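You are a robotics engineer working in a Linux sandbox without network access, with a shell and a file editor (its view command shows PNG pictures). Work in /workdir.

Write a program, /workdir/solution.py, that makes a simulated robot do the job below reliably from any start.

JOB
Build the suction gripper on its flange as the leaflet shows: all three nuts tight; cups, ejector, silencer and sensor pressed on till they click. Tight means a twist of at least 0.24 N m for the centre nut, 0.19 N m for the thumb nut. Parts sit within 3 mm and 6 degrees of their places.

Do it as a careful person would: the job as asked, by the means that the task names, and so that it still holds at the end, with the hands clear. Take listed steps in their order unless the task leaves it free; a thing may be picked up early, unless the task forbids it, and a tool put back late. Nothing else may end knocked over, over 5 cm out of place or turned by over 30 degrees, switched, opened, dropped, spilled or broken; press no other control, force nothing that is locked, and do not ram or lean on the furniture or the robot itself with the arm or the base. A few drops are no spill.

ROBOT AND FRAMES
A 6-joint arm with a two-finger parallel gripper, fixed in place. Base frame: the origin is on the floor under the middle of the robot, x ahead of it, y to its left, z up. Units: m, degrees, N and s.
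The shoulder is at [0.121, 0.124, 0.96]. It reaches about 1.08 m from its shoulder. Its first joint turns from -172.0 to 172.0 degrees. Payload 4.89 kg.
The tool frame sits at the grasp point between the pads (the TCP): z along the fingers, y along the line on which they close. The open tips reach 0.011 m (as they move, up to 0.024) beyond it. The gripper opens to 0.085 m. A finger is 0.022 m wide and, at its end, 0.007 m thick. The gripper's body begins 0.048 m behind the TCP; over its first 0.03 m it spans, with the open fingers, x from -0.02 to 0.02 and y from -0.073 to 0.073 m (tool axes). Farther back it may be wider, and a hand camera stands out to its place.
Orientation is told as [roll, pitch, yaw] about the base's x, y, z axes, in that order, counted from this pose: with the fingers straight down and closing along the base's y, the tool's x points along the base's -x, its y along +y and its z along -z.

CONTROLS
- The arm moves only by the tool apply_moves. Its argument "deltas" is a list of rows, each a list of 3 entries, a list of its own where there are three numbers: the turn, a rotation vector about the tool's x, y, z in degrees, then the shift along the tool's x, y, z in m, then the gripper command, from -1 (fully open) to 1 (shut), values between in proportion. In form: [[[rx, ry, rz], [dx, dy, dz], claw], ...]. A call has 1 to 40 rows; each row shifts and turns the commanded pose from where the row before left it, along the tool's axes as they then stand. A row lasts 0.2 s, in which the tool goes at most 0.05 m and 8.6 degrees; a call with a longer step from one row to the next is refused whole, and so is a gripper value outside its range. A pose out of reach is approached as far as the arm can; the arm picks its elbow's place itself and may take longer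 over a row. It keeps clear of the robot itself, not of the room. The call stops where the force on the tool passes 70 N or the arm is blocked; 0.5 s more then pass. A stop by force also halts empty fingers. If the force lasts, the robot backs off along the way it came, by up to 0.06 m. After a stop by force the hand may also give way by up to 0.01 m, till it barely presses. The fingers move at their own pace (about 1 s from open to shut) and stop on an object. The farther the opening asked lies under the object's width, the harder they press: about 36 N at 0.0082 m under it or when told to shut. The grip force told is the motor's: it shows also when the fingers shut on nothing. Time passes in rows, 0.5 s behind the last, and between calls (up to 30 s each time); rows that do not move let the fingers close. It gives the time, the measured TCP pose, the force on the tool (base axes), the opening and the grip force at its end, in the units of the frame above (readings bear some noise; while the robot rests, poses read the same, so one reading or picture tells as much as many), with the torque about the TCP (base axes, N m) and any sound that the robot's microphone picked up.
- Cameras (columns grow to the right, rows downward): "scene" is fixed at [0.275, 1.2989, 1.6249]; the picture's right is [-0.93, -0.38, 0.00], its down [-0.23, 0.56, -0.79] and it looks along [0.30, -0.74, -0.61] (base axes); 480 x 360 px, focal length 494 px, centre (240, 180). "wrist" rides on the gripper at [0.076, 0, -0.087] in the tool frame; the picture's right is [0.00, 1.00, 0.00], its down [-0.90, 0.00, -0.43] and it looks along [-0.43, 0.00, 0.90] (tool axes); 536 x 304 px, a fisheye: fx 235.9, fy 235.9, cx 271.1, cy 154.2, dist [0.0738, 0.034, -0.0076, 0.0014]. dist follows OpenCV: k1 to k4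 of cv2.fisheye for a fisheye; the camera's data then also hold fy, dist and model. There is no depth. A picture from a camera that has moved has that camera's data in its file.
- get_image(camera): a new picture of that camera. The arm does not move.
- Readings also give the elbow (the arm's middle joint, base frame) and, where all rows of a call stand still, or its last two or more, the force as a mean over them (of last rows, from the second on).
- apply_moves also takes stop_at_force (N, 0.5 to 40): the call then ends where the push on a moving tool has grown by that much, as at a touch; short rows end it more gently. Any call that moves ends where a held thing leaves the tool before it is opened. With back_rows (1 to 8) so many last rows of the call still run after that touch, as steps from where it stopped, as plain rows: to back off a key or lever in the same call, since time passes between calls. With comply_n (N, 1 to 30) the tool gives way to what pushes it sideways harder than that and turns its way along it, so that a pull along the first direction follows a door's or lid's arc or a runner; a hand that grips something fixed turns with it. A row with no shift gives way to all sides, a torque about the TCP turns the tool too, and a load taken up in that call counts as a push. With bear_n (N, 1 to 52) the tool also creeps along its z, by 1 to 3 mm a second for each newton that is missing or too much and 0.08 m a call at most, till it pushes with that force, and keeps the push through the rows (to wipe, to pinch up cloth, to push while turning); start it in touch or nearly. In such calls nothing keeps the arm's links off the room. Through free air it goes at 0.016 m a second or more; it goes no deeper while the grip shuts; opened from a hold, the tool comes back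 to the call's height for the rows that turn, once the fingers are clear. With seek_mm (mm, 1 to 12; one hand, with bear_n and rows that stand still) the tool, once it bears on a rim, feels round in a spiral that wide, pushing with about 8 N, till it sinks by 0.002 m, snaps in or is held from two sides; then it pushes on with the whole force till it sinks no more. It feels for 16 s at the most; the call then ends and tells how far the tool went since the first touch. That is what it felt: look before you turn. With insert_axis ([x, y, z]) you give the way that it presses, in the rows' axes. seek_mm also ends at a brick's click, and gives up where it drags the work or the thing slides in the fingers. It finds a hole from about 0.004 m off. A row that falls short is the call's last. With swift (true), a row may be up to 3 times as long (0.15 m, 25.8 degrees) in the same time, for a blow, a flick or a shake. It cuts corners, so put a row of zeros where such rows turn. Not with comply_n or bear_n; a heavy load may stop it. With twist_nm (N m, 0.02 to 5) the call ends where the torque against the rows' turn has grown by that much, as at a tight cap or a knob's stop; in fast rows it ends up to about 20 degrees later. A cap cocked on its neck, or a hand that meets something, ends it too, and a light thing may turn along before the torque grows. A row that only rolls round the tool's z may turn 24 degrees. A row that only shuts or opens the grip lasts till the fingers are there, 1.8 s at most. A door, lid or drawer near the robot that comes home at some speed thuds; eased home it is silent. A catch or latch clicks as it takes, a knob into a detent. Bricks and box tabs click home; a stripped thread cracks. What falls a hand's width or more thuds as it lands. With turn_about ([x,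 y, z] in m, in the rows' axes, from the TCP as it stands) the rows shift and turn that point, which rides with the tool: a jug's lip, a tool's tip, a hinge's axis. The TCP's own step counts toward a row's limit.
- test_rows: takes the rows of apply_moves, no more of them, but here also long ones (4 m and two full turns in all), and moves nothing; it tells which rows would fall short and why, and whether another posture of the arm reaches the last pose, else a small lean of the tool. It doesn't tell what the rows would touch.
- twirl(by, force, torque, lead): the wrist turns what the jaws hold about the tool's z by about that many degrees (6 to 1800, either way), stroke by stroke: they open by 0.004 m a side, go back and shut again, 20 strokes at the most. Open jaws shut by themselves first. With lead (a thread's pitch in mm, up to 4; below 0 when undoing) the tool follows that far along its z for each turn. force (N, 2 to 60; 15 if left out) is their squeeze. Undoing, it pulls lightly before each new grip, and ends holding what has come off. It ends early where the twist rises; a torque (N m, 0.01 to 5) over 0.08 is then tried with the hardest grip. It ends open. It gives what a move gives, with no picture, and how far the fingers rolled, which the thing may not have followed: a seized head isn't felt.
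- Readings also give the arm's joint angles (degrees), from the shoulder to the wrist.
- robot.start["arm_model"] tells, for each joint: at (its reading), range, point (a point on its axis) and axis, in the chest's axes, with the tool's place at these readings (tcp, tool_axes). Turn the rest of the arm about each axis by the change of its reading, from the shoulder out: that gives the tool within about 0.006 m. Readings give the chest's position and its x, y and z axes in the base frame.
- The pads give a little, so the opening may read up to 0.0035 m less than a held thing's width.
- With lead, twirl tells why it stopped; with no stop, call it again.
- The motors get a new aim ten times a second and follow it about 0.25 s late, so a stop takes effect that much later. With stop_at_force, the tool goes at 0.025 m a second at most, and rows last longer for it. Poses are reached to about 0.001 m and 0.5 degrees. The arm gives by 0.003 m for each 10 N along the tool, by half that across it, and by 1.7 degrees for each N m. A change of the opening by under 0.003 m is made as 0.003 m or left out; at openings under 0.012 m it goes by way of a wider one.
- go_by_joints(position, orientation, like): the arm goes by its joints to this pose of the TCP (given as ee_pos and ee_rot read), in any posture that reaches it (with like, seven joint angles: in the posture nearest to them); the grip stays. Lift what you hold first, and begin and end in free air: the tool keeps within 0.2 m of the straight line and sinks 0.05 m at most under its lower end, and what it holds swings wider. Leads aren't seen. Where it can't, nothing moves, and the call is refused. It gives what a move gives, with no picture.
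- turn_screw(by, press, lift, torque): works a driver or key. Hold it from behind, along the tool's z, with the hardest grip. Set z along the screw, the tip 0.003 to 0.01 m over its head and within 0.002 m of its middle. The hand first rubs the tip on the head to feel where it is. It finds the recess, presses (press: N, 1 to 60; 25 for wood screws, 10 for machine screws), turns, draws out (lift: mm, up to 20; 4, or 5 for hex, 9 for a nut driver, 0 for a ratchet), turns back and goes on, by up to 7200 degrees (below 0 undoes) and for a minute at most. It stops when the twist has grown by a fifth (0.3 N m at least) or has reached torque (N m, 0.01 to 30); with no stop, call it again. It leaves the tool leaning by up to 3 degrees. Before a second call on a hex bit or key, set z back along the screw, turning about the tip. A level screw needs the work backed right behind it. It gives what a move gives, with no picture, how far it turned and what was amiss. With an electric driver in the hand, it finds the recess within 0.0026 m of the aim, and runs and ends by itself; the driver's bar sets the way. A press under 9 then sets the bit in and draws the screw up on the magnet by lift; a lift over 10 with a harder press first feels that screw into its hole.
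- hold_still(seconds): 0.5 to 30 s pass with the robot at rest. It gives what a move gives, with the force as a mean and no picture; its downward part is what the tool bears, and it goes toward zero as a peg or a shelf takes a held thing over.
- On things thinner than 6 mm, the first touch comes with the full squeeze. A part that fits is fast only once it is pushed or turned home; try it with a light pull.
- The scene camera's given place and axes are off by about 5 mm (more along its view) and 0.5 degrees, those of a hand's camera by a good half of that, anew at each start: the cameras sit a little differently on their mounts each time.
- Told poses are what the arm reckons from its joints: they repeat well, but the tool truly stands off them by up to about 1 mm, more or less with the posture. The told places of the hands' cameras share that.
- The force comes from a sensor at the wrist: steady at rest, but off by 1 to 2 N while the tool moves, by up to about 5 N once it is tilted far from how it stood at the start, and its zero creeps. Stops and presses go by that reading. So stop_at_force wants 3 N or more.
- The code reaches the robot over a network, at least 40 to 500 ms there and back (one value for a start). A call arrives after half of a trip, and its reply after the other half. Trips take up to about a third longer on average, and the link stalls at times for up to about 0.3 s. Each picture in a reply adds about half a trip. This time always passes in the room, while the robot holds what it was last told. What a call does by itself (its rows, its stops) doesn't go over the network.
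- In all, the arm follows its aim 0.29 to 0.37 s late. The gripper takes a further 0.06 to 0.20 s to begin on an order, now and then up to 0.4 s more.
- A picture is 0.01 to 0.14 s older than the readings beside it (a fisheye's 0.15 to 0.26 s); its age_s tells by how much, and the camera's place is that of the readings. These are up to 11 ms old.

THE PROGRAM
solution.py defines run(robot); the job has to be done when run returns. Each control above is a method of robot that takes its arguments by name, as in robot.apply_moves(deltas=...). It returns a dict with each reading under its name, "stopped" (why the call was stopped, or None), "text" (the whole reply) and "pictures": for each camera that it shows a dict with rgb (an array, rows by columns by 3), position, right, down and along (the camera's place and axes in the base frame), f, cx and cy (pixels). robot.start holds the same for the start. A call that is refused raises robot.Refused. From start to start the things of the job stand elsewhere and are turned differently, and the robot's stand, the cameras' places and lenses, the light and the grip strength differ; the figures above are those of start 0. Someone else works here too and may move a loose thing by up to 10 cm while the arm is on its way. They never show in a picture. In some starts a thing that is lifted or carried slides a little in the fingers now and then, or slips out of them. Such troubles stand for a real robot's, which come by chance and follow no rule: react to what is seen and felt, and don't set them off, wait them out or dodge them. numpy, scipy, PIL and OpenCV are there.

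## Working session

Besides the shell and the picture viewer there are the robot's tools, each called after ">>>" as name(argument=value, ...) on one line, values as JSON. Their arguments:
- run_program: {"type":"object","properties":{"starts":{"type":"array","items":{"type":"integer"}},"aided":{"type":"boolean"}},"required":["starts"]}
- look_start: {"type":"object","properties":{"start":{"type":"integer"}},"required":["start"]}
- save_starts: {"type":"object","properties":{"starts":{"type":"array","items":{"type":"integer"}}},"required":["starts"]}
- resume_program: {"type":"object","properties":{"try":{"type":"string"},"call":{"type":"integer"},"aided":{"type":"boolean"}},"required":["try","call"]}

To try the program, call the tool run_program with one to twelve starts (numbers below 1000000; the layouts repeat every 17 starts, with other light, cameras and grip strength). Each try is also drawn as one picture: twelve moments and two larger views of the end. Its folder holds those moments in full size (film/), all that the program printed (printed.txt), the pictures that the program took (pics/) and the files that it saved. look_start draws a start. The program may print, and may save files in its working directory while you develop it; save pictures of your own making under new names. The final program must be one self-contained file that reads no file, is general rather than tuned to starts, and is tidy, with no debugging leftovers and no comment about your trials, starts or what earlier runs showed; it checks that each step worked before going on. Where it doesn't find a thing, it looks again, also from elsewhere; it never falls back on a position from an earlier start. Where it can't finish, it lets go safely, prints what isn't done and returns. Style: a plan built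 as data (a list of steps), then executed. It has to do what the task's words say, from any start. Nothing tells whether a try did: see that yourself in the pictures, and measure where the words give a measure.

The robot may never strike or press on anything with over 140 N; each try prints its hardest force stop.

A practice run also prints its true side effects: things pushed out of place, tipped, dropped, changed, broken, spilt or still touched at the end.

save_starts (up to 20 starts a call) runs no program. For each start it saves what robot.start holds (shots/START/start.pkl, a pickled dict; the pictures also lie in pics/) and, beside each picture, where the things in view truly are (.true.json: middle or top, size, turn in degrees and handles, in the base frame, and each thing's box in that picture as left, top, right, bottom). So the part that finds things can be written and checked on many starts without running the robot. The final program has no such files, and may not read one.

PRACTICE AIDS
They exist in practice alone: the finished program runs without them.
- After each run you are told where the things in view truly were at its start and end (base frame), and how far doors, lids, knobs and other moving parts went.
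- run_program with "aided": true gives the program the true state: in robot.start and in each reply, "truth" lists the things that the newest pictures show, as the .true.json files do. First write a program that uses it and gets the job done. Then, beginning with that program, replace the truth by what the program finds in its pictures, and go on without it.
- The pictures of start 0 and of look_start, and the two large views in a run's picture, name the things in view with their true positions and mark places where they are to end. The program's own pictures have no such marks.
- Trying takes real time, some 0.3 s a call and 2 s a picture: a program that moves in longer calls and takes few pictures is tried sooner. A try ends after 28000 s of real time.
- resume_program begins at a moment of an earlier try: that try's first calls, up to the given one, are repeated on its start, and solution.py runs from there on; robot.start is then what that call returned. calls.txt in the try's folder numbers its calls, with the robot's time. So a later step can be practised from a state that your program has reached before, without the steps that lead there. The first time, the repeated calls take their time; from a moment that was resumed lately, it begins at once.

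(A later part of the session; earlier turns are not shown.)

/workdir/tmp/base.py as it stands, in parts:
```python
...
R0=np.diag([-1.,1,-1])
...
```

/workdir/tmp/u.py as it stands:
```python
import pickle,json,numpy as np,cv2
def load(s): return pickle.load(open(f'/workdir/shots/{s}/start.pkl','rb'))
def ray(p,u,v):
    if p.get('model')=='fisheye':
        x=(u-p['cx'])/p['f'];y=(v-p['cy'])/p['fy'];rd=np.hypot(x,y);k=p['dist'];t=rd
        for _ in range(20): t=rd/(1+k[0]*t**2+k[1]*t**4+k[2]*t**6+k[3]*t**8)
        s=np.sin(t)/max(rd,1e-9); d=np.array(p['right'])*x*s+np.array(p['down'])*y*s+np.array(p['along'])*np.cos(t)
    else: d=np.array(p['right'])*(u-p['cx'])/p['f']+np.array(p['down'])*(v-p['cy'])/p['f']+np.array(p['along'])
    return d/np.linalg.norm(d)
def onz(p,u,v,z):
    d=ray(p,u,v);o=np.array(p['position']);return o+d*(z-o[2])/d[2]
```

View /workdir/tmp/a.png

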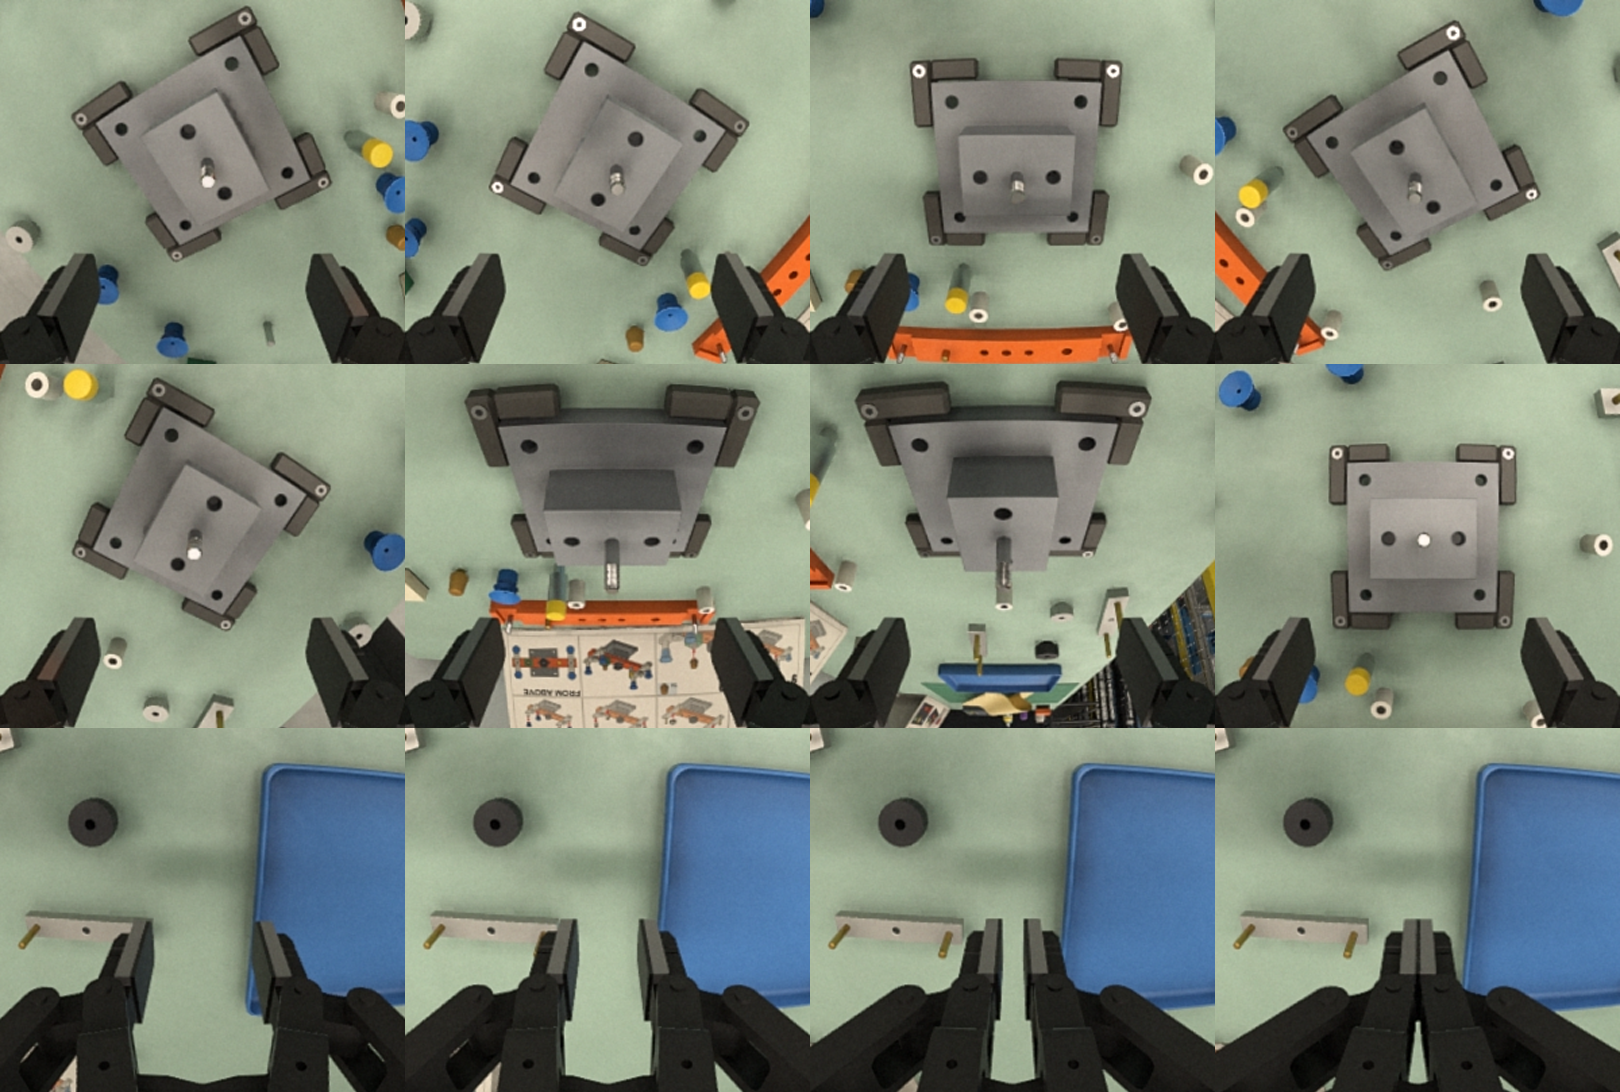

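View /workdir/tmp/b.png

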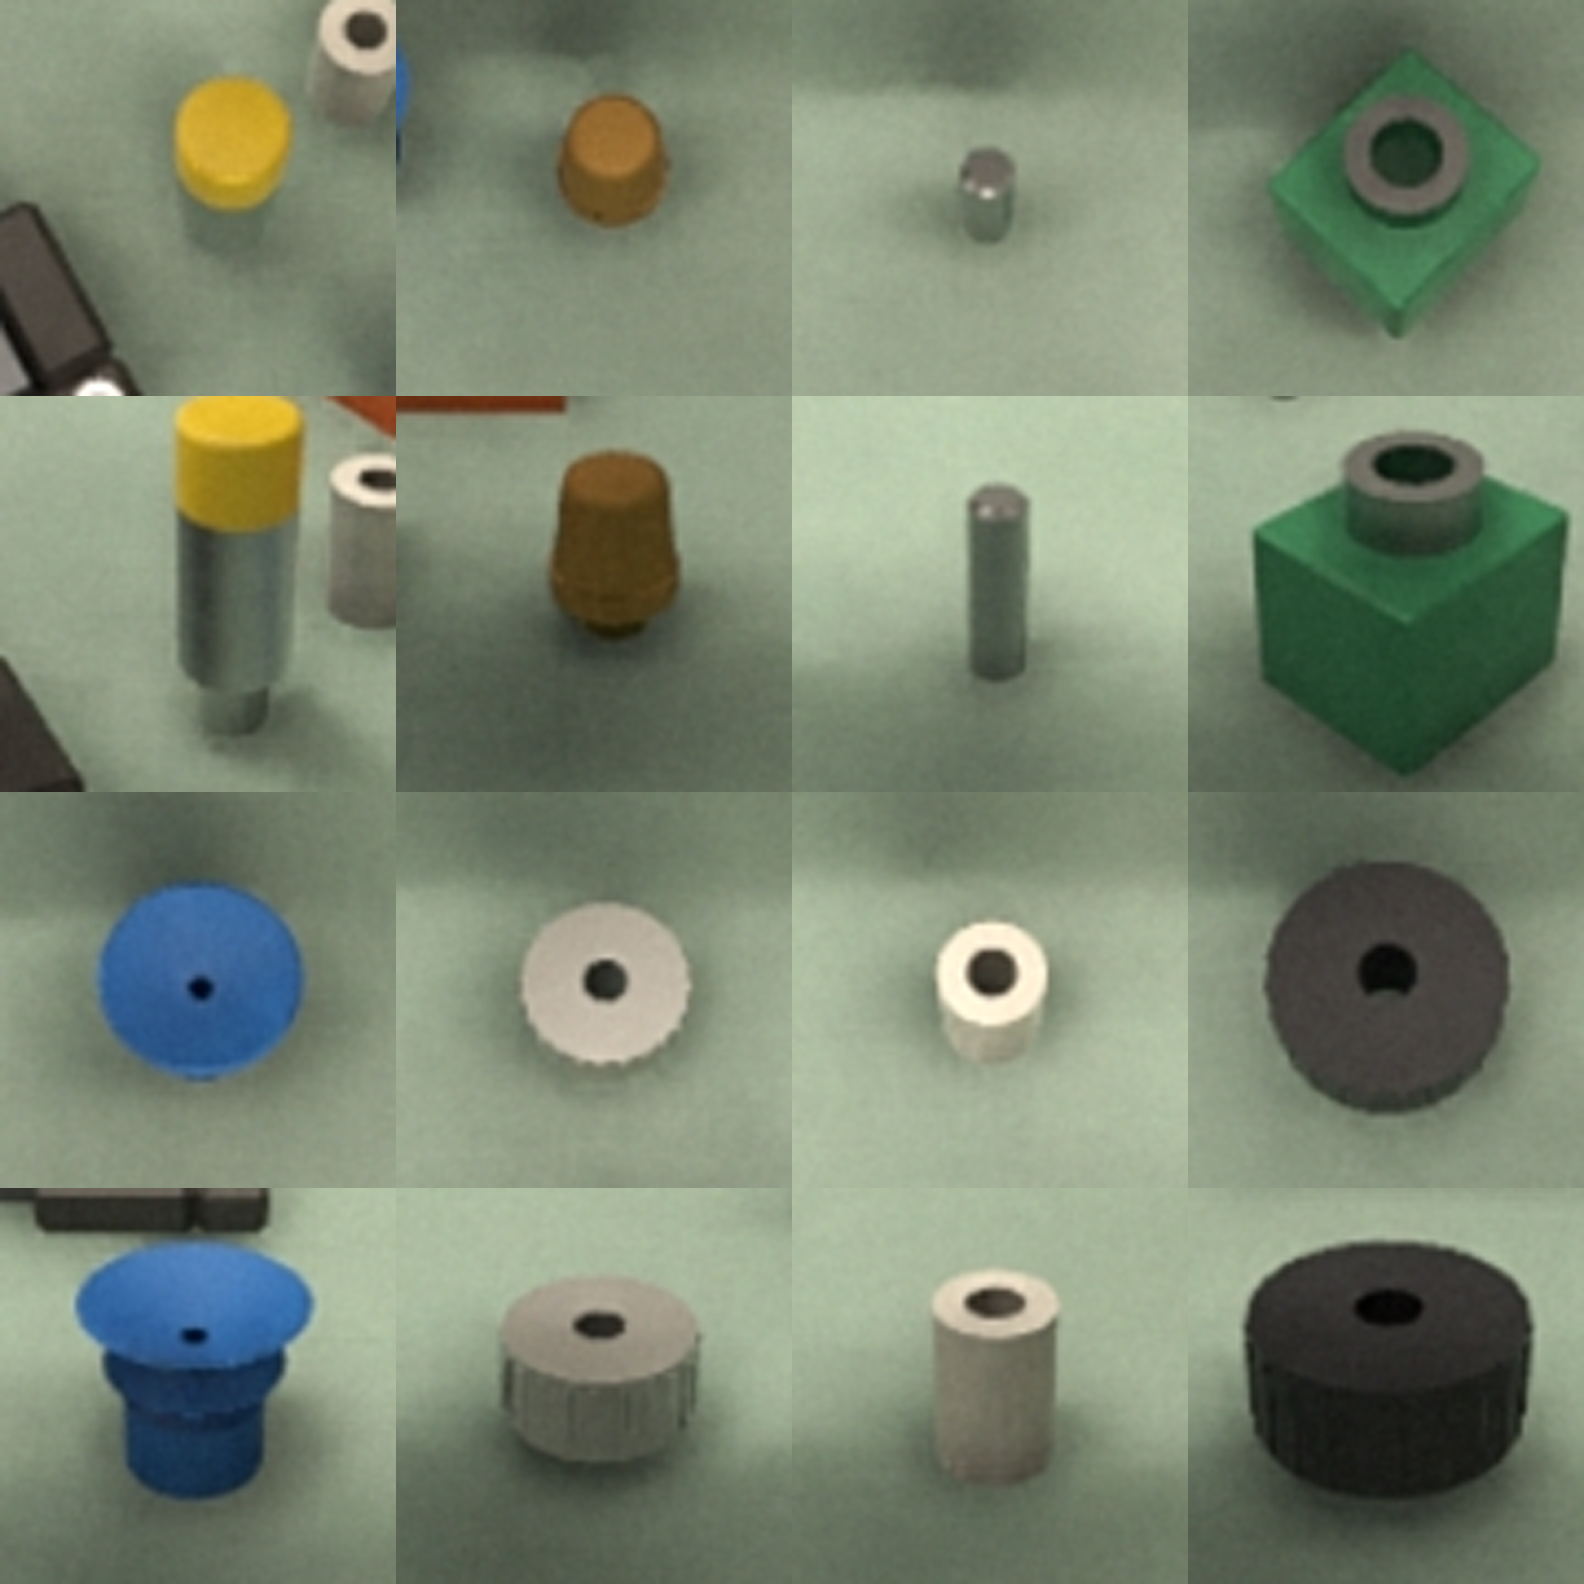

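View /workdir/tmp/c.png

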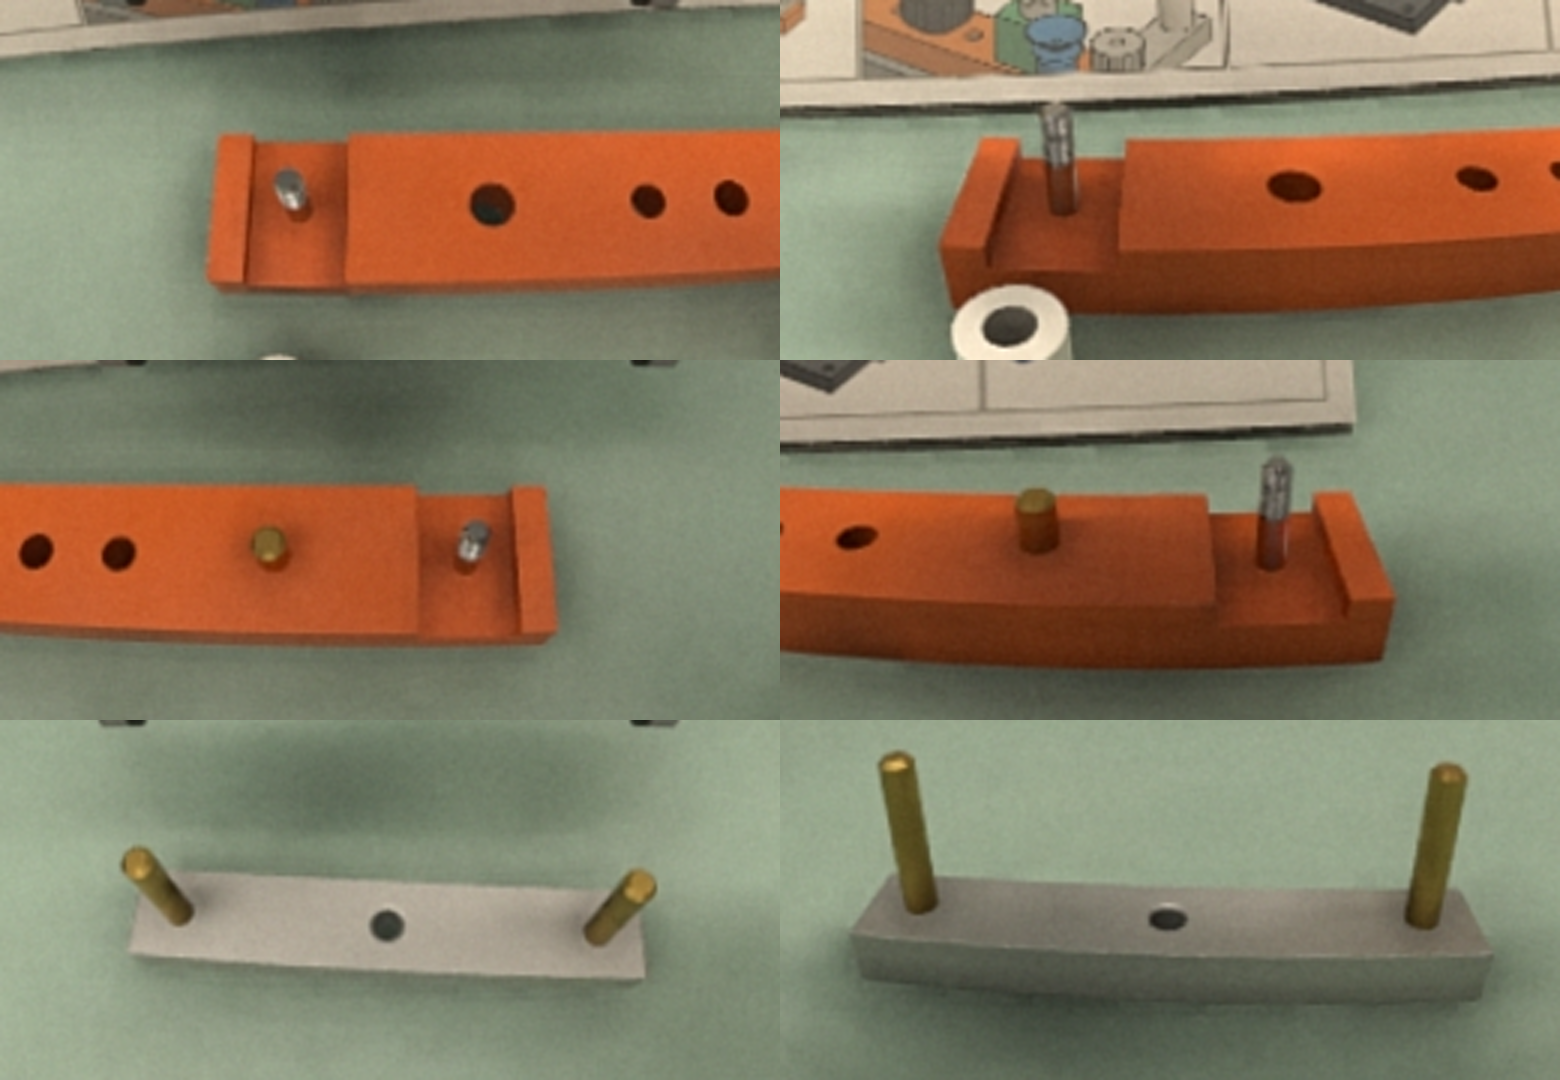

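```bash
mkdir -p /workdir/dev; cd /workdir; cat > dev/meas.py <<'E'
import pickle,numpy as np,cv2
from scipy.spatial.transform import Rotation as Rot
from scipy.optimize import least_squares
from scipy.ndimage import map_coordinates
class V:
    def __init__(s,p):
        s.p=p; s.img=cv2.GaussianBlur(p['rgb'].astype('f4'),(0,0),0.6)
        s.R0=Rot.from_matrix(np.array([p['right'],p['down'],p['along']]).T).as_matrix(); s.t0=np.array(p['position'])
    def pose(s,c): return s.R0@Rot.from_rotvec(c[3:6]).as_matrix(), s.t0+s.R0@c[:3]
    def proj(s,P,c):
        R,t=s.pose(c); q=(P-t)@R; r=np.hypot(q[...,0],q[...,1])+1e-12; a=np.arctan2(r,q[...,2]); k=s.p['dist']; a2=a*a
        d=a*(1+a2*(k[0]+a2*(k[1]+a2*(k[2]+a2*k[3]))))/r
        return np.stack([s.p['cx']+s.p['f']*d*q[...,0],s.p['cy']+s.p['fy']*d*q[...,1]],-1)
    def ray(s,u,v,c):
        p=s.p;x=(u-p['cx'])/p['f'];y=(v-p['cy'])/p['fy'];rd=np.hypot(x,y);k=p['dist'];t=rd
        for _ in range(20): t=rd/(1+k[0]*t**2+k[1]*t**4+k[2]*t**6+k[3]*t**8)
        q=np.sin(t)/rd; R,o=s.pose(c); return o,R@np.array([x*q,y*q,np.cos(t)])
    def onz(s,u,v,z,c):
        o,d=s.ray(u,v,c); return o+d*(z-o[2])/d[2]
def circ(C,r,n=24):
    a=np.arange(n)*2*np.pi/n; return np.array(C)+r*np.stack([np.cos(a),np.sin(a),0*a],1)
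def hole(v,C,r,c,rng=5):
    uv=v.proj(circ(C,r),c); m=uv.mean(0); g=v.img.mean(2)
    best=None
    for dx in np.arange(-rng,rng+.1,1):
        for dy in np.arange(-rng,rng+.1,1):
            i=m+(uv-m)*.7+[dx,dy]; o=m+(uv-m)*1.35+[dx,dy]
            sc=np.sort(map_coordinates(g,o.T[::-1],order=1)-map_coordinates(g,i.T[::-1],order=1))[:16].mean()
            if best is None or sc>best[0]: best=(sc,dx,dy)
    uv=uv+best[1:]; m=uv.mean(0); t=np.roll(uv,-1,0)-np.roll(uv,1,0); n=np.stack([t[:,1],-t[:,0]],1); n/=np.linalg.norm(n,axis=1)[:,None]; n*=np.sign(((uv-m)*n).sum(1))[:,None]
    s=np.arange(-2.5,2.6,.25); Q=uv[:,None]+n[:,None]*s[None,:,None]
    f=lambda Q: map_coordinates(g,[Q[...,1],Q[...,0]],order=3)
    d=f(Q+n[:,None]*.5)-f(Q-n[:,None]*.5); w=np.maximum(d-.5*d.max(1,keepdims=True),0)
    o=(w*s).sum(1)/(w.sum(1)+1e-9); return uv+n*o[:,None],n,best[0]
E
cat > dev/m1.py <<'E'
from meas import *
S=pickle.load(open('../runs/004_start7/shots.pkl','rb'))
Vs={n:V(r['pictures']['wrist']) for n,r in S}
ns=[n for n in Vs if n.startswith('flange')]
F=np.array([.6305,-.1676,.74])
H=np.array([[-.043,-.043,.014],[.043,-.043,.014],[-.043,.043,.014],[.043,.043,.014],[0,-.022,.044],[0,.022,.044]])+F
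x=np.r_[np.zeros(6),H.ravel(),np.full(6,.0045)]
for it in range(3):
    M=[]
    for n in ns:
        for h in range(6):
            q,nn,sc=hole(Vs[n],x[6:24].reshape(6,3)[h],x[24+h],x[:6],6 if it==0 else 1)
            if sc>22: M.append((n,h,q,nn))
    def res(x): return np.concatenate([((Vs[n].proj(circ(x[6:24].reshape(6,3)[h],x[24+h]),x[:6])-q)*nn).sum(1) for n,h,q,nn in M])
    r=least_squares(res,x,loss='soft_l1',f_scale=.3,x_scale=1e-3); x=r.x
    print(len(M),np.round(x[:3]*1e3,2),np.round(np.degrees(x[3:6]),2),np.median(abs(r.fun)))
H=x[6:24].reshape(6,3); print(H[:4].mean(0),H[4:].mean(0)); print(np.round((H-np.r_[H[:4].mean(0)[:2],.74])*1e3,2),np.round(x[24:]*2e3,2))
for n in ns:
    out=[]
    for m,h,q,nn in M:
        if m==n:
            e=((Vs[n].proj(circ(H[h],x[24+h]),x[:6])-q)*nn).sum(1); out.append(np.linalg.lstsq(nn,e,rcond=None)[0].round(2).tolist())
    print(n,out)
np.save('c7.npy',x[:6])
E
cd dev; python3 m1.py
```

```text
44 [-0.09  1.39 -1.2 ] [-0.    0.27 -0.05] 0.12551927387953932
45 [ 0.06  1.6  -2.14] [0.02 0.22 0.04] 0.12239002858304462
45 [ 0.06  1.61 -2.18] [0.02 0.22 0.04] 0.12138094315665492
[ 0.63405899 -0.16570709  0.75381602] [ 0.63401567 -0.16571215  0.78343503]
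[[-4.178e+01 -4.169e+01  1.376e+01]
 [ 4.168e+01 -4.192e+01  1.381e+01]
 [-4.173e+01  4.186e+01  1.396e+01]
 [ 4.183e+01  4.175e+01  1.373e+01]
 [-5.000e-02 -2.189e+01  4.339e+01]
 [-3.000e-02  2.188e+01  4.348e+01]] [8.6  8.45 8.51 8.44 8.74 8.75]
flange-120 [[0.15, -0.07], [0.1, 0.12], [0.03, 0.04], [0.15, -0.01], [0.13, 0.05], [0.11, 0.12]]
flange-60 [[0.1, -0.09], [-0.02, -0.13], [0.11, -0.1], [0.01, -0.04], [0.11, -0.04], [0.12, -0.07]]
flange0 [[-0.04, -0.15], [-0.04, -0.12], [-0.07, -0.12], [-0.36, -0.29], [-0.02, -0.1], [-0.03, -0.21]]
flange60 [[0.06, 0.19], [-0.04, 0.15], [0.06, 0.13], [0.07, 0.11], [0.06, 0.17], [0.13, 0.1]]
flange120 [[-0.33, -0.0], [-0.24, -0.19], [-0.23, -0.05], [-0.18, 0.0], [-0.26, 0.03], [-0.08, 0.02]]
flangeS0 [[-0.72, -0.07], [-0.37, 0.0], [-0.54, 0.06], [-0.37, 0.03]]
flangeS90 [[0.12, 0.05], [0.41, 0.02], [0.21, 0.04], [0.33, 0.04], [0.46, -0.1]]
flangeT [[-0.02, 0.01], [0.03, 0.06], [0.15, -0.05], [-0.02, 0.06], [0.04, 0.07], [0.12, 0.08]]
```

```bash
cd /workdir/dev; cat > m2.py <<'E'
from meas import *
import sys
S=pickle.load(open('../runs/004_start7/shots.pkl','rb'))
Vs={n:V(r['pictures']['wrist']) for n,r in S}
c=np.load('c7.npy')
def inside(sh,P,m):
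    o=np.zeros(P.shape[:-1],bool)
    for s in sh:
        if s[0]=='c':
            _,x,y,z0,z1,r0,r1=s; z=P[...,2]
            o|=(z>z0+m)&(z<z1-m)&(np.hypot(P[...,0]-x,P[...,1]-y)<r0+(r1-r0)*(z-z0)/(z1-z0)-m)
        if s[0]=='b':
            o|=((P>np.array(s[1::2])+m)&(P<np.array(s[2::2])-m)).all(-1)
    return o
def edges(sh,eye):
    P=[];T=[]
    def ring(x,y,z,r):
        a=np.arange(24)*np.pi/12; P.append(np.stack([x+r*np.cos(a),y+r*np.sin(a),z+0*a],1)); T.append(np.stack([-np.sin(a),np.cos(a),0*a],1))
    def line(a,b,n=8):
        a=np.array(a);b=np.array(b); s=(np.arange(n)+1)/(n+1); P.append(a+(b-a)*s[:,None]); T.append(np.tile((b-a)/np.linalg.norm(b-a),(n,1)))
    for s in sh:
        if s[0]=='h': ring(*s[1:])
        if s[0]=='c':
            _,x,y,z0,z1,r0,r1=s; ring(x,y,z0,r0); ring(x,y,z1,r1)
            d=np.hypot(eye[0]-x,eye[1]-y); b=np.arctan2(eye[1]-y,eye[0]-x); w=np.arccos(np.clip((r0+(r1-r0)*(eye[2]-z0)/(z1-z0))/d,-1,1))
            for a in (b-w,b+w): line([x+r0*np.cos(a),y+r0*np.sin(a),z0],[x+r1*np.cos(a),y+r1*np.sin(a),z1],5)
        if s[0]=='b':
            lo=s[1::2];hi=s[2::2]
            for ax in range(3):
                for i in (lo,hi):
                    for j in (lo,hi):
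                        a=[0]*3;a[(ax+1)%3]=i[(ax+1)%3];a[(ax+2)%3]=j[(ax+2)%3];b=list(a);a[ax]=lo[ax];b[ax]=hi[ax];line(a,b,10 if ax<2 else 3)
    return np.vstack(P),np.vstack(T)
def fit(name,views,mk,d0,pose,fixed=()):
    keys=[k for k in d0 if k not in fixed]; x=np.r_[pose,[d0[k] for k in keys]].astype(float); x0=x.copy()
    def geo(x,v):
        d=dict(d0);d.update(zip(keys,x[3:])); sh=mk(**d); R=Rot.from_euler('z',x[2],degrees=True).as_matrix(); t=np.array([x[0],x[1],739.7])
        eye=(v.pose(c)[1]*1e3-t)@R; P,T=edges(sh,eye); return sh,eye,P,v.proj((P@R.T+t)/1e3,c),v.proj(((P+T*.1)@R.T+t)/1e3,c)
    for it,rng in enumerate((4,3,2,2,1.5,1.5,1.5)):
        M=[]
        for n in views:
            v=Vs[n]; sh,eye,P,uv,uv2=geo(x,v); d=eye-P; d/=np.linalg.norm(d,axis=1)[:,None]
            vis=~inside(sh,P[:,None]+d[:,None]*np.arange(.3,60,.5)[None,:,None],.05).any(1)&(uv[:,1]<195)&(uv[:,1]>5)&(abs(uv[:,0]-268)<255)
            t=uv2-uv;t/=np.linalg.norm(t,axis=1)[:,None];nn=np.stack([t[:,1],-t[:,0]],1)
            s=np.arange(-rng,rng+.01,.25);Q=uv[:,None]+nn[:,None]*s[None,:,None]
            f=lambda Q: np.stack([map_coordinates(v.img[...,k],[Q[...,1],Q[...,0]],order=3) for k in range(3)],-1)
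            g=np.linalg.norm(f(Q+nn[:,None]*.5)-f(Q-nn[:,None]*.5),axis=-1); j=g.argmax(1); ok=vis&(j>0)&(j<len(s)-1)&(g.max(1)>9)
            M.append((v,ok,uv+nn*s[j][:,None],nn,vis))
        def res(x): return np.concatenate([((geo(x,v)[3]-q)*nn).sum(1)[ok] for v,ok,q,nn,_ in M]+[(x-x0)[2:]*(.3 if it>1 else 30)*np.r_[.01,np.ones(len(keys))]*1])
        x=least_squares(lambda y:res(y+x0),x-x0,loss='cauchy',f_scale=.5,max_nfev=15).x+x0
    print(name,x[:3].round(2),{k:round(float(a),2) for k,a in zip(keys,x[3:])})
    out=[]
    for v,ok,q,nn,vis in M[:2]:
        uv=geo(x,v)[3]; m=(uv[vis].min(0)+uv[vis].max(0))/2; h=max(np.ptp(uv[vis],axis=0).max()/2+6,30); k=130/h
        im=cv2.warpAffine(v.p['rgb'][...,::-1],np.array([[k,0,130-k*m[0]],[0,k,130-k*m[1]]]),(260,260),flags=cv2.INTER_CUBIC)
        for p,o in zip(uv[vis],ok[vis]): cv2.circle(im,tuple(((p-m)*k+130).round().astype(int).tolist()),1,(0,0,255) if o else (255,0,255),-1)
        out.append(im)
    return np.vstack(out)
O=[]
TS=lambda n:[n+'T',n+'S']
O.append(fit('pin',TS('pin'),lambda r,h:[('c',0,0,0,h-1,r,r),('c',0,0,h-1,h,r,r-1)],dict(r=4,h=28),[600,-347,0]))
O.append(fit('sleeve',TS('sleeve'),lambda r,h,b:[('c',0,0,0,h,r,r),('h',0,0,h,b)],dict(r=8,h=24,b=3.6),[638,-29,0]))
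O.append(fit('thumb',TS('thumb'),lambda r,h,b:[('c',0,0,0,h,r,r),('h',0,0,h,b)],dict(r=12.4,h=16,b=3.2),[576,21,0]))
O.append(fit('nut',TS('nut'),lambda r,h,b:[('c',0,0,0,h,r,r),('h',0,0,h,b)],dict(r=18,h=22,b=4.2),[578,164,0]))
O.append(fit('cup',TS('cup'),lambda r,h,r1,z1,r2,z2,zb:[('c',0,0,0,z1,r1,r1),('c',0,0,z1,z2,r1,r2),('c',0,0,z2+2,h,9,r),('h',0,0,zb,1.8)],dict(r=15,h=25,r1=9,z1=12,r2=11.5,z2=16,zb=20),[503,-221,0]))
O.append(fit('sil',TS('sil'),lambda r,h,r1,z1,r2,z2,r3:[('c',0,0,0,z1,r1,r1),('c',0,0,z1,z2,r2,r2),('c',0,0,z2,h,r3,r)],dict(r=6.5,h=25,r1=4.5,z1=7,r2=8.6,z2=11,r3=8),[742,-308,0]))
O.append(fit('sensor',TS('sensor'),lambda r,h,r1,z1,z2:[('c',0,0,0,z1,r1,r1),('c',0,0,z1,z2,r,r),('c',0,0,z2,h,r,r)],dict(r=7.5,h=50,r1=5,z1=10,z2=39),[732,-210,0]))
O.append(fit('ej',TS('ej'),lambda a,b,h,r,H,q:[('b',-a,a,-b,b,0,h),('c',0,0,h,H,r,r),('h',0,0,H,q)],dict(a=16,b=14,h=26,r=8.5,H=34,q=5),[508,-373,137]))
O.append(fit('arm',TS('arm'),lambda a,b,h,r,H,q,p:[('b',-a,a,-b,b,0,h),('c',0,p,h,H,r,r),('c',0,-p,h,H,r,r),('h',0,0,h,q)],dict(a=11,b=62,h=12,r=3,H=45,q=3.7,p=50),[679,141,-3]))
O.append(fit('beam',['beamLS','beamRS','beamLT','beamRT','beamMT','beamMS'],lambda a,b,h,g,w,p,r,H,q0,q1,p1,q2,p2,p3,r3,h3:[('b',-p+w,p-w,-b,b,0,h),('b',p-w,p+w,-b,b,0,g),('b',-p-w,-p+w,-b,b,0,g),('b',p+w,a,-b,b,0,h),('b',-a,-p-w,-b,b,0,h),('c',p,0,g,H,r,r),('c',-p,0,g,H,r,r),('h',0,0,h,q0),('h',p1,0,h,q1),('h',-p1,0,h,q1),('h',-p2,0,h,q2),('c',p3,0,h,h3,r3,r3)],dict(a=125,b=18,h=16,g=11,w=11.7,p=105,r=3,H=34,q0=4.7,q1=4.5,p1=22,q2=5.4,p2=61,p3=61,r3=4,h3=25),[827,-174,-90]))
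O.append(fit('flange',['flangeS0','flange60','flangeS90','flange0','flange-60','flange120','flange-120','flangeT'],lambda a,h,bx,by,H,r,Z,n0,n1,n2,nh:[('b',-a,a,-a,a,0,h),('b',-bx,bx,-by,by,h,H),('c',0,0,H,Z,r,r)]+[('b',*sorted((i*n0,i*n1)),*sorted((j*n2,j*n1)),0,nh) for i in(-1,1) for j in(-1,1)]+[('b',*sorted((j*n2,j*n1)),*sorted((i*n0,i*n1)),0,nh) for i in(-1,1) for j in(-1,1)],dict(a=55,h=14,bx=35,by=26,H=44,r=4,Z=74,n0=55.5,n1=68,n2=25,nh=9),[634,-165.7,-90]))
O.append(fit('holder',TS('holder'),lambda a,b,h:[('b',-a,a,-b,b,0,h)],dict(a=87,b=21,h=16),[757,-443,-90]))
cv2.imwrite('../tmp/a.png',np.vstack([np.hstack(O[:6]),np.hstack(O[6:])]))
E
time python3 m2.py
```

```text
pin [ 599.45 -348.06    7.13] {'r': 3.86, 'h': 27.38}
sleeve [ 6.3771e+02 -3.0160e+01  7.0000e-02] {'r': 8.01, 'h': 22.66, 'b': 3.65}
thumb [5.7474e+02 1.9600e+01 2.5000e-01] {'r': 12.52, 'h': 15.95, 'b': 3.2}
nut [577.44 162.88 -14.33] {'r': 18.16, 'h': 21.95, 'b': 4.38}
cup [ 5.0177e+02 -2.2156e+02  3.9000e-01] {'r': 14.75, 'h': 24.66, 'r1': 9.33, 'z1': 11.01, 'r2': 11.8, 'z2': 15.81, 'zb': 20.0}
sil [ 741.61 -308.59   -3.89] {'r': 6.75, 'h': 23.79, 'r1': 4.33, 'z1': 6.46, 'r2': 9.0, 'z2': 6.53, 'r3': 9.08}
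sensor [ 731.37 -210.88  -11.42] {'r': 7.81, 'h': 48.63, 'r1': 4.88, 'z1': 11.3, 'z2': 36.96}
ej [ 507.74 -373.83  136.37] {'a': 15.83, 'b': 13.62, 'h': 24.83, 'r': 8.78, 'H': 33.34, 'q': 5.13}
arm [677.33 140.27  -3.13] {'a': 10.85, 'b': 60.49, 'h': 12.06, 'r': 3.36, 'H': 43.69, 'q': 3.64, 'p': 49.36}
beam [ 825.62 -175.02  -89.86] {'a': 124.53, 'b': 17.9, 'h': 15.05, 'g': 10.19, 'w': 11.65, 'p': 104.61, 'r': 2.81, 'H': 31.8, 'q0': 4.51, 'q1': 4.18, 'p1': 21.9, 'q2': 5.17, 'p2': 59.71, 'p3': 59.87, 'r3': 4.01, 'h3': 24.86}
flange [ 634.09 -165.68  -90.08] {'a': 54.69, 'h': 14.02, 'bx': 33.56, 'by': 25.3, 'H': 43.39, 'r': 3.14, 'Z': 73.89, 'n0': 54.87, 'n1': 69.54, 'n2': 25.08, 'nh': 9.27}
holder [ 759.59 -438.88  -90.21] {'a': 87.0, 'b': 21.83, 'h': 15.47}
real	0m29.051s
user	0m38.790s
sys	0m0.322s
```

View /workdir/tmp/a.png

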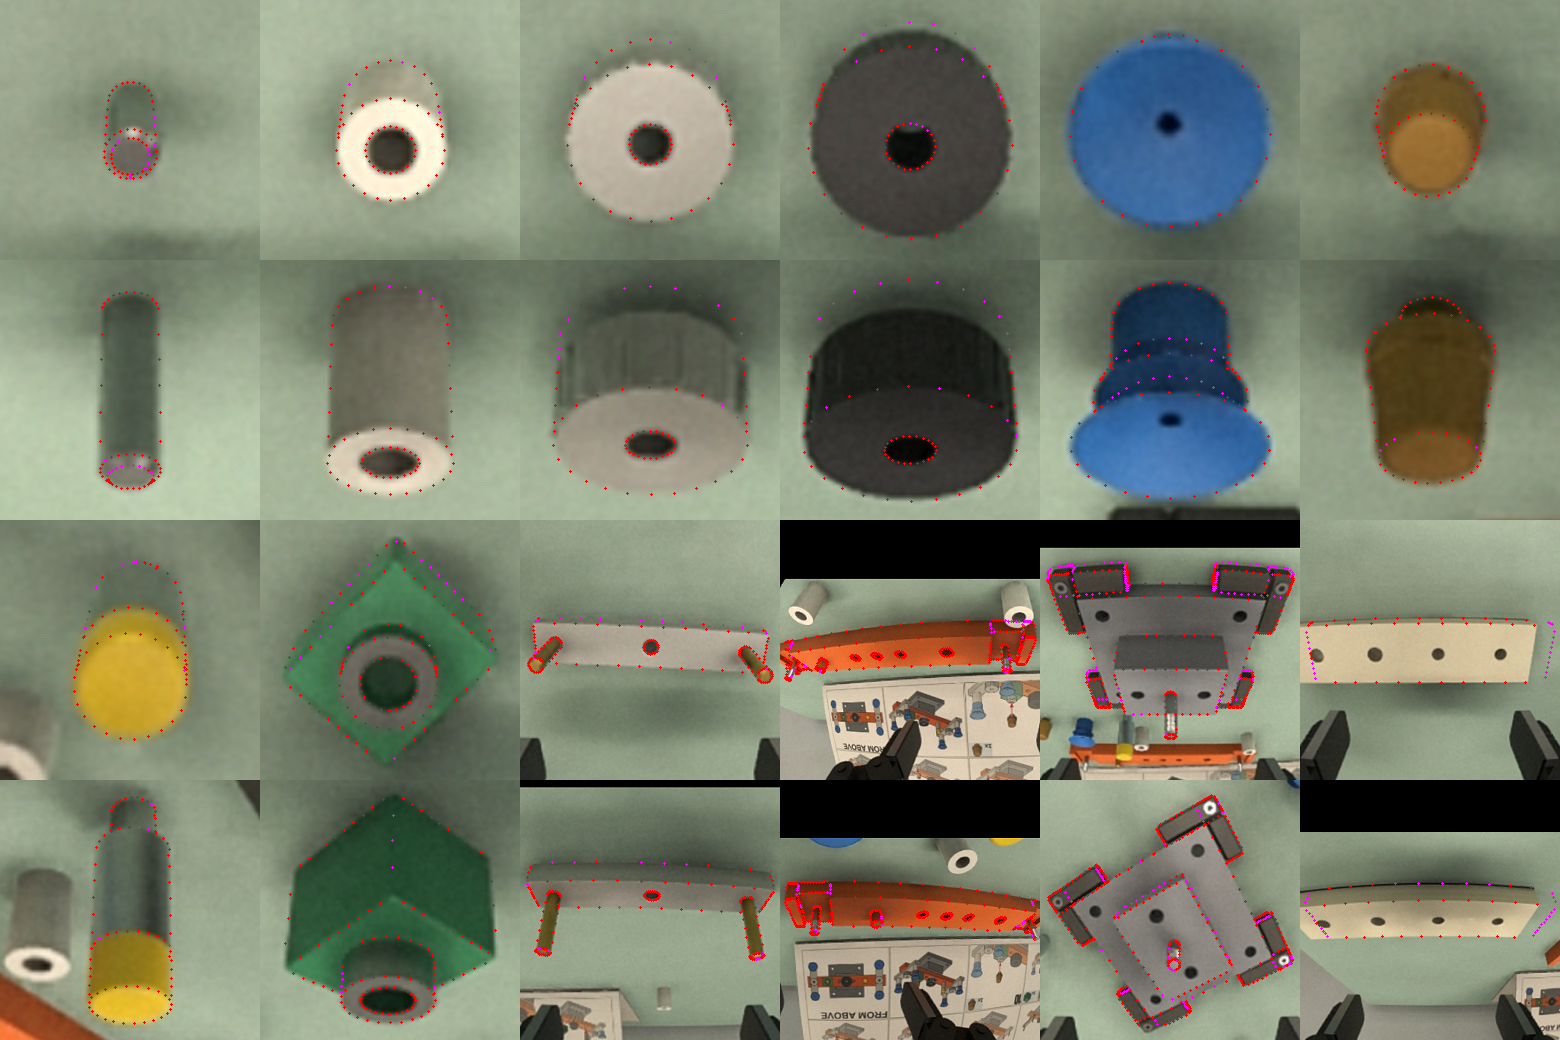

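```bash
cd /workdir/dev; cat > m3.py <<'E'
import sys;sys.path.insert(0,'../tmp')
from u import *
def lc(rgb):
    L=np.log(cv2.GaussianBlur(rgb.astype('f4'),(0,0),0.8)+6); return L[...,0]-L[...,1],L[...,2]-L[...,1],L[...,1]
def mode(a,b,l):
    m=(a<-.06)&(a>-.4)&(b<-.02)&(b>-.35)&(l>4.3)
    h,e1,e2=np.histogram2d(a[m],b[m],bins=40,range=[[-.4,0],[-.4,0]]);h=cv2.GaussianBlur(h,(0,0),1);i,j=np.unravel_index(h.argmax(),h.shape)
    m&=np.hypot(a-e1[i]-.005,b-e2[j]-.005)<.04
    return np.median(a[m]),np.median(b[m]),np.exp(np.median(l[m])),a[m].std(),b[m].std()
for s in range(17):
    d=load(s); print(s,*[np.round(mode(*lc(d['pictures'][c]['rgb'])),3) for c in('scene','wrist')])
S=pickle.load(open('../runs/003_start0/shots.pkl','rb'));D={n:r['pictures']['wrist']['rgb'] for n,r in S}
out=[]
for rgb in (D['top0.8_0.45'],load(7)['pictures']['wrist']['rgb'],load(8)['pictures']['wrist']['rgb'],load(4)['pictures']['wrist']['rgb']):
    a,b,l=lc(rgb);a0,b0,l0,*_=mode(a,b,l)
    out.append(np.hstack([128+(a-a0)*600,128+(b-b0)*600,128+(l-np.log(l0))*150]))
cv2.imwrite('../tmp/a.png',np.clip(np.vstack(out),0,255).astype('u1'))
E
python3 m3.py
```

```text
0 [-1.40000e-01 -1.34000e-01  1.93864e+02  7.00000e-03  5.00000e-03] [-1.59000e-01 -1.00000e-01  1.77438e+02  1.00000e-02  8.00000e-03]
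1 [-1.54000e-01 -7.50000e-02  1.69223e+02  9.00000e-03  8.00000e-03] [-1.18000e-01 -9.10000e-02  2.15532e+02  1.00000e-02  9.00000e-03]
2 [-1.46000e-01 -8.40000e-02  1.56247e+02  1.10000e-02  6.00000e-03] [-1.44000e-01 -5.60000e-02  2.10613e+02  9.00000e-03  7.00000e-03]
3 [-1.81000e-01 -9.10000e-02  1.32055e+02  1.10000e-02  8.00000e-03] [-1.66000e-01 -1.08000e-01  1.73987e+02  1.00000e-02  7.00000e-03]
4 [-1.45000e-01 -1.08000e-01  1.66685e+02  7.00000e-03  6.00000e-03] [-1.50000e-01 -1.04000e-01  1.93586e+02  9.00000e-03  6.00000e-03]
5 [-1.14000e-01 -1.59000e-01  2.20414e+02  7.00000e-03  6.00000e-03] [-1.06000e-01 -1.59000e-01  2.12705e+02  8.00000e-03  6.00000e-03]
6 [-6.50000e-02 -1.42000e-01  1.35726e+02  7.00000e-03  8.00000e-03] [-1.00000e-01 -1.27000e-01  1.87444e+02  1.00000e-02  7.00000e-03]
7 [-1.02000e-01 -1.34000e-01  1.86109e+02  7.00000e-03  6.00000e-03] [-8.20000e-02 -1.56000e-01  1.93714e+02  8.00000e-03  6.00000e-03]
8 [-1.57000e-01 -1.23000e-01  1.62765e+02  9.00000e-03  7.00000e-03] [-1.14000e-01 -1.21000e-01  1.72807e+02  1.00000e-02  8.00000e-03]
9 [-1.17000e-01 -9.20000e-02  2.20621e+02  9.00000e-03  7.00000e-03] [-1.33000e-01 -8.30000e-02  2.00886e+02  9.00000e-03  7.00000e-03]
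10 [-8.10000e-02 -1.18000e-01  1.96976e+02  7.00000e-03  6.00000e-03] [-1.69000e-01 -8.20000e-02  1.77672e+02  9.00000e-03  6.00000e-03]
11 [-1.41000e-01 -9.40000e-02  1.67868e+02  9.00000e-03  7.00000e-03] [-1.04000e-01 -1.29000e-01  2.15745e+02  9.00000e-03  6.00000e-03]
12 [-9.40000e-02 -1.76000e-01  1.59187e+02  1.10000e-02  1.10000e-02] [-1.68000e-01 -1.48000e-01  1.44844e+02  1.20000e-02  9.00000e-03]
13 [-1.17000e-01 -1.31000e-01  2.06556e+02  1.00000e-02  8.00000e-03] [-8.60000e-02 -1.10000e-01  2.09608e+02  8.00000e-03  8.00000e-03]
14 [-1.45000e-01 -8.50000e-02  1.89796e+02  8.00000e-03  6.00000e-03] [-1.64000e-01 -7.30000e-02  1.98796e+02  9.00000e-03  7.00000e-03]
15 [-1.45000e-01 -1.35000e-01  1.83222e+02  9.00000e-03  8.00000e-03] [-1.07000e-01 -1.32000e-01  2.36517e+02  1.00000e-02  1.00000e-02]
16 [-1.43000e-01 -9.90000e-02  2.21795e+02  7.00000e-03  5.00000e-03] [-1.3600e-01 -9.8000e-02  1.9219e+02  9.0000e-03  7.0000e-03]
```

View /workdir/tmp/a.png

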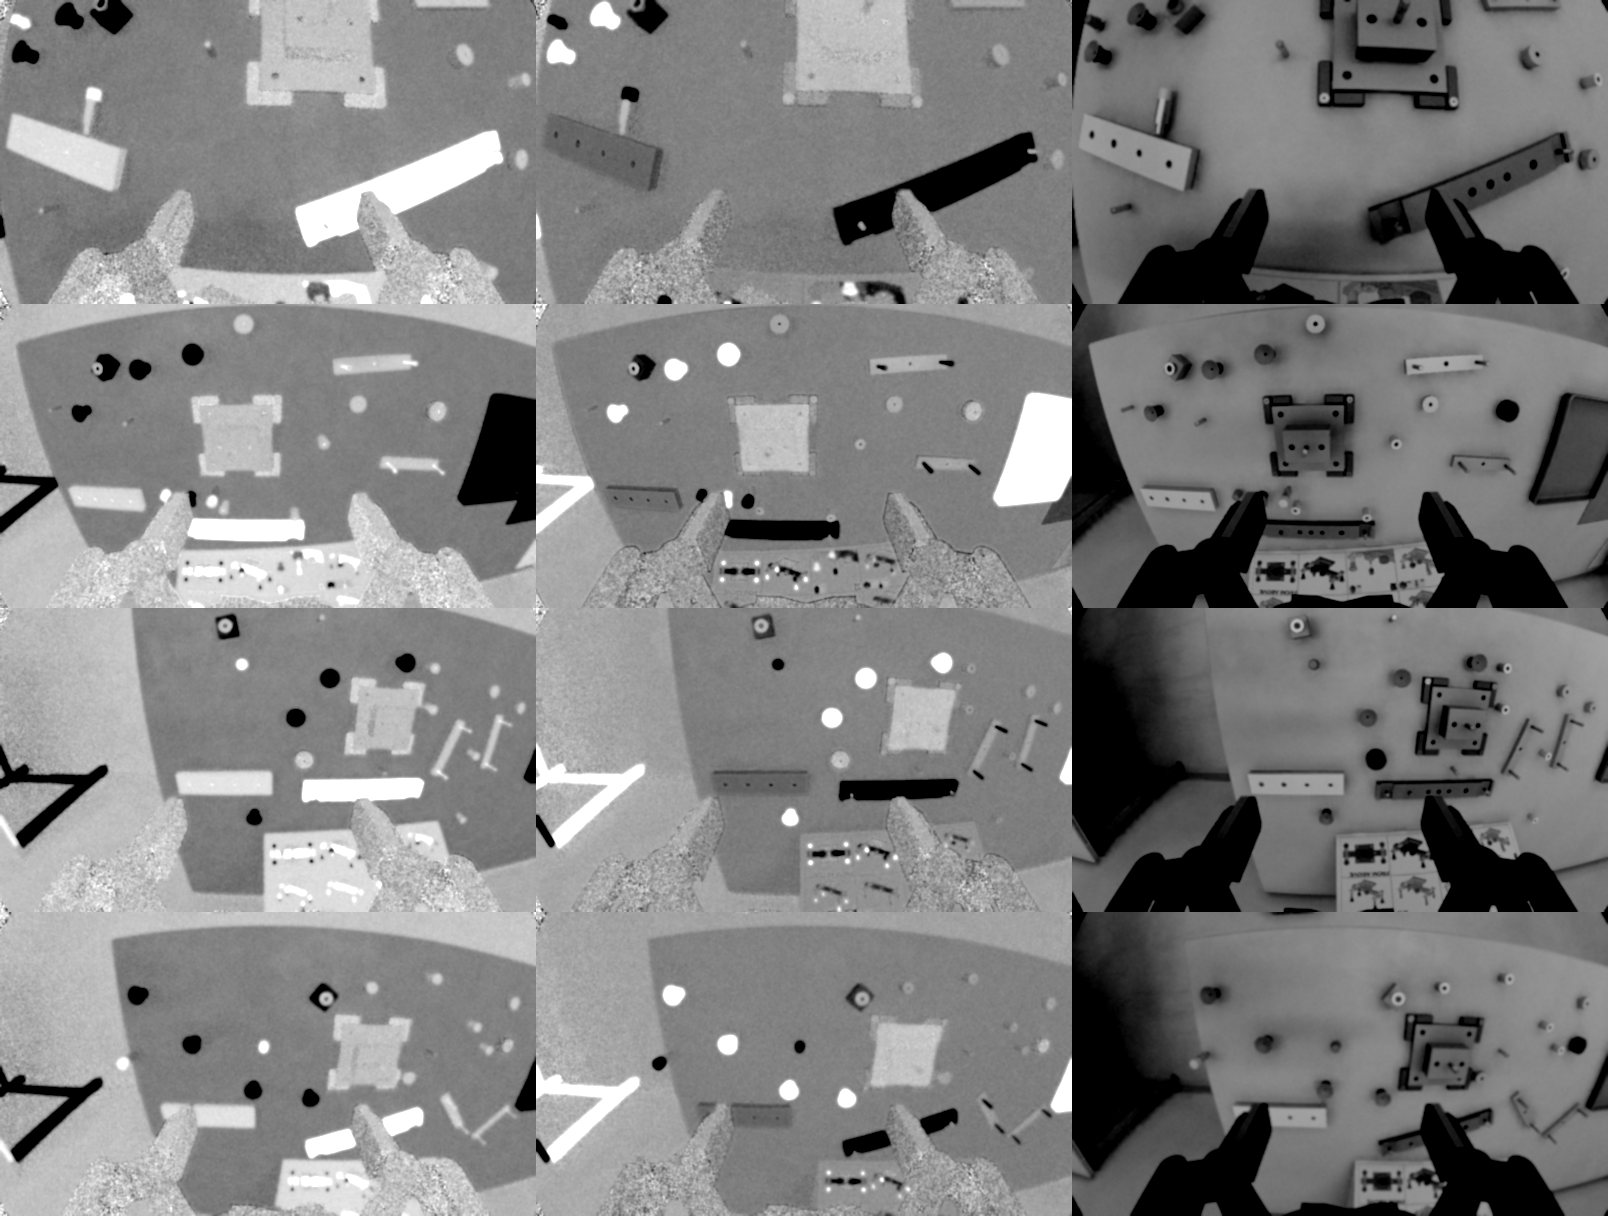

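```bash
cd /workdir/dev; cat > m4.py <<'E'
from meas import *
S=pickle.load(open('../runs/004_start7/shots.pkl','rb'))
c=np.load('c7.npy');out=[]
for n in ('fing-1','fing0.2','fing0.8'):
    v=V(dict(S)[n]['pictures']['wrist'])
    T=np.array([.6006,.2494,.9001])
    yy,zz=np.meshgrid(np.arange(-85,85,1/3.),np.arange(-70,30,1/3.))
    P=T+np.stack([-12+0*yy,yy,-zz],-1)/1e3
    uv=v.proj(P,c).astype('f4'); im=cv2.remap(v.p['rgb'],uv[...,0],uv[...,1],cv2.INTER_CUBIC); im=(255*(im/255.)**.5).astype('u1')[...,::-1].copy()
    for y in range(-80,81,10): im[:,(y+85)*3]=im[:,(y+85)*3]*.6+np.array([0,0,100 if y else 0])
    for z in range(-70,30,10): im[(z+70)*3]=im[(z+70)*3]*.6+np.array([0,0,100 if z else 0])
    out.append(im)
import sys;sys.path.insert(0,'../tmp')
from u import load
o2=[]
for s,(x,y) in ((1,(330,0)),(7,(190,0)),(12,(40,70))):
    o2.append(cv2.resize(load(s)['pictures']['scene']['rgb'][y:y+150,x:x+150,::-1],(510,510),interpolation=cv2.INTER_CUBIC))
cv2.imwrite('../tmp/a.png',np.vstack([np.hstack(out),np.hstack(o2)]))
E
python3 m4.py
```

```text
(no output)
```

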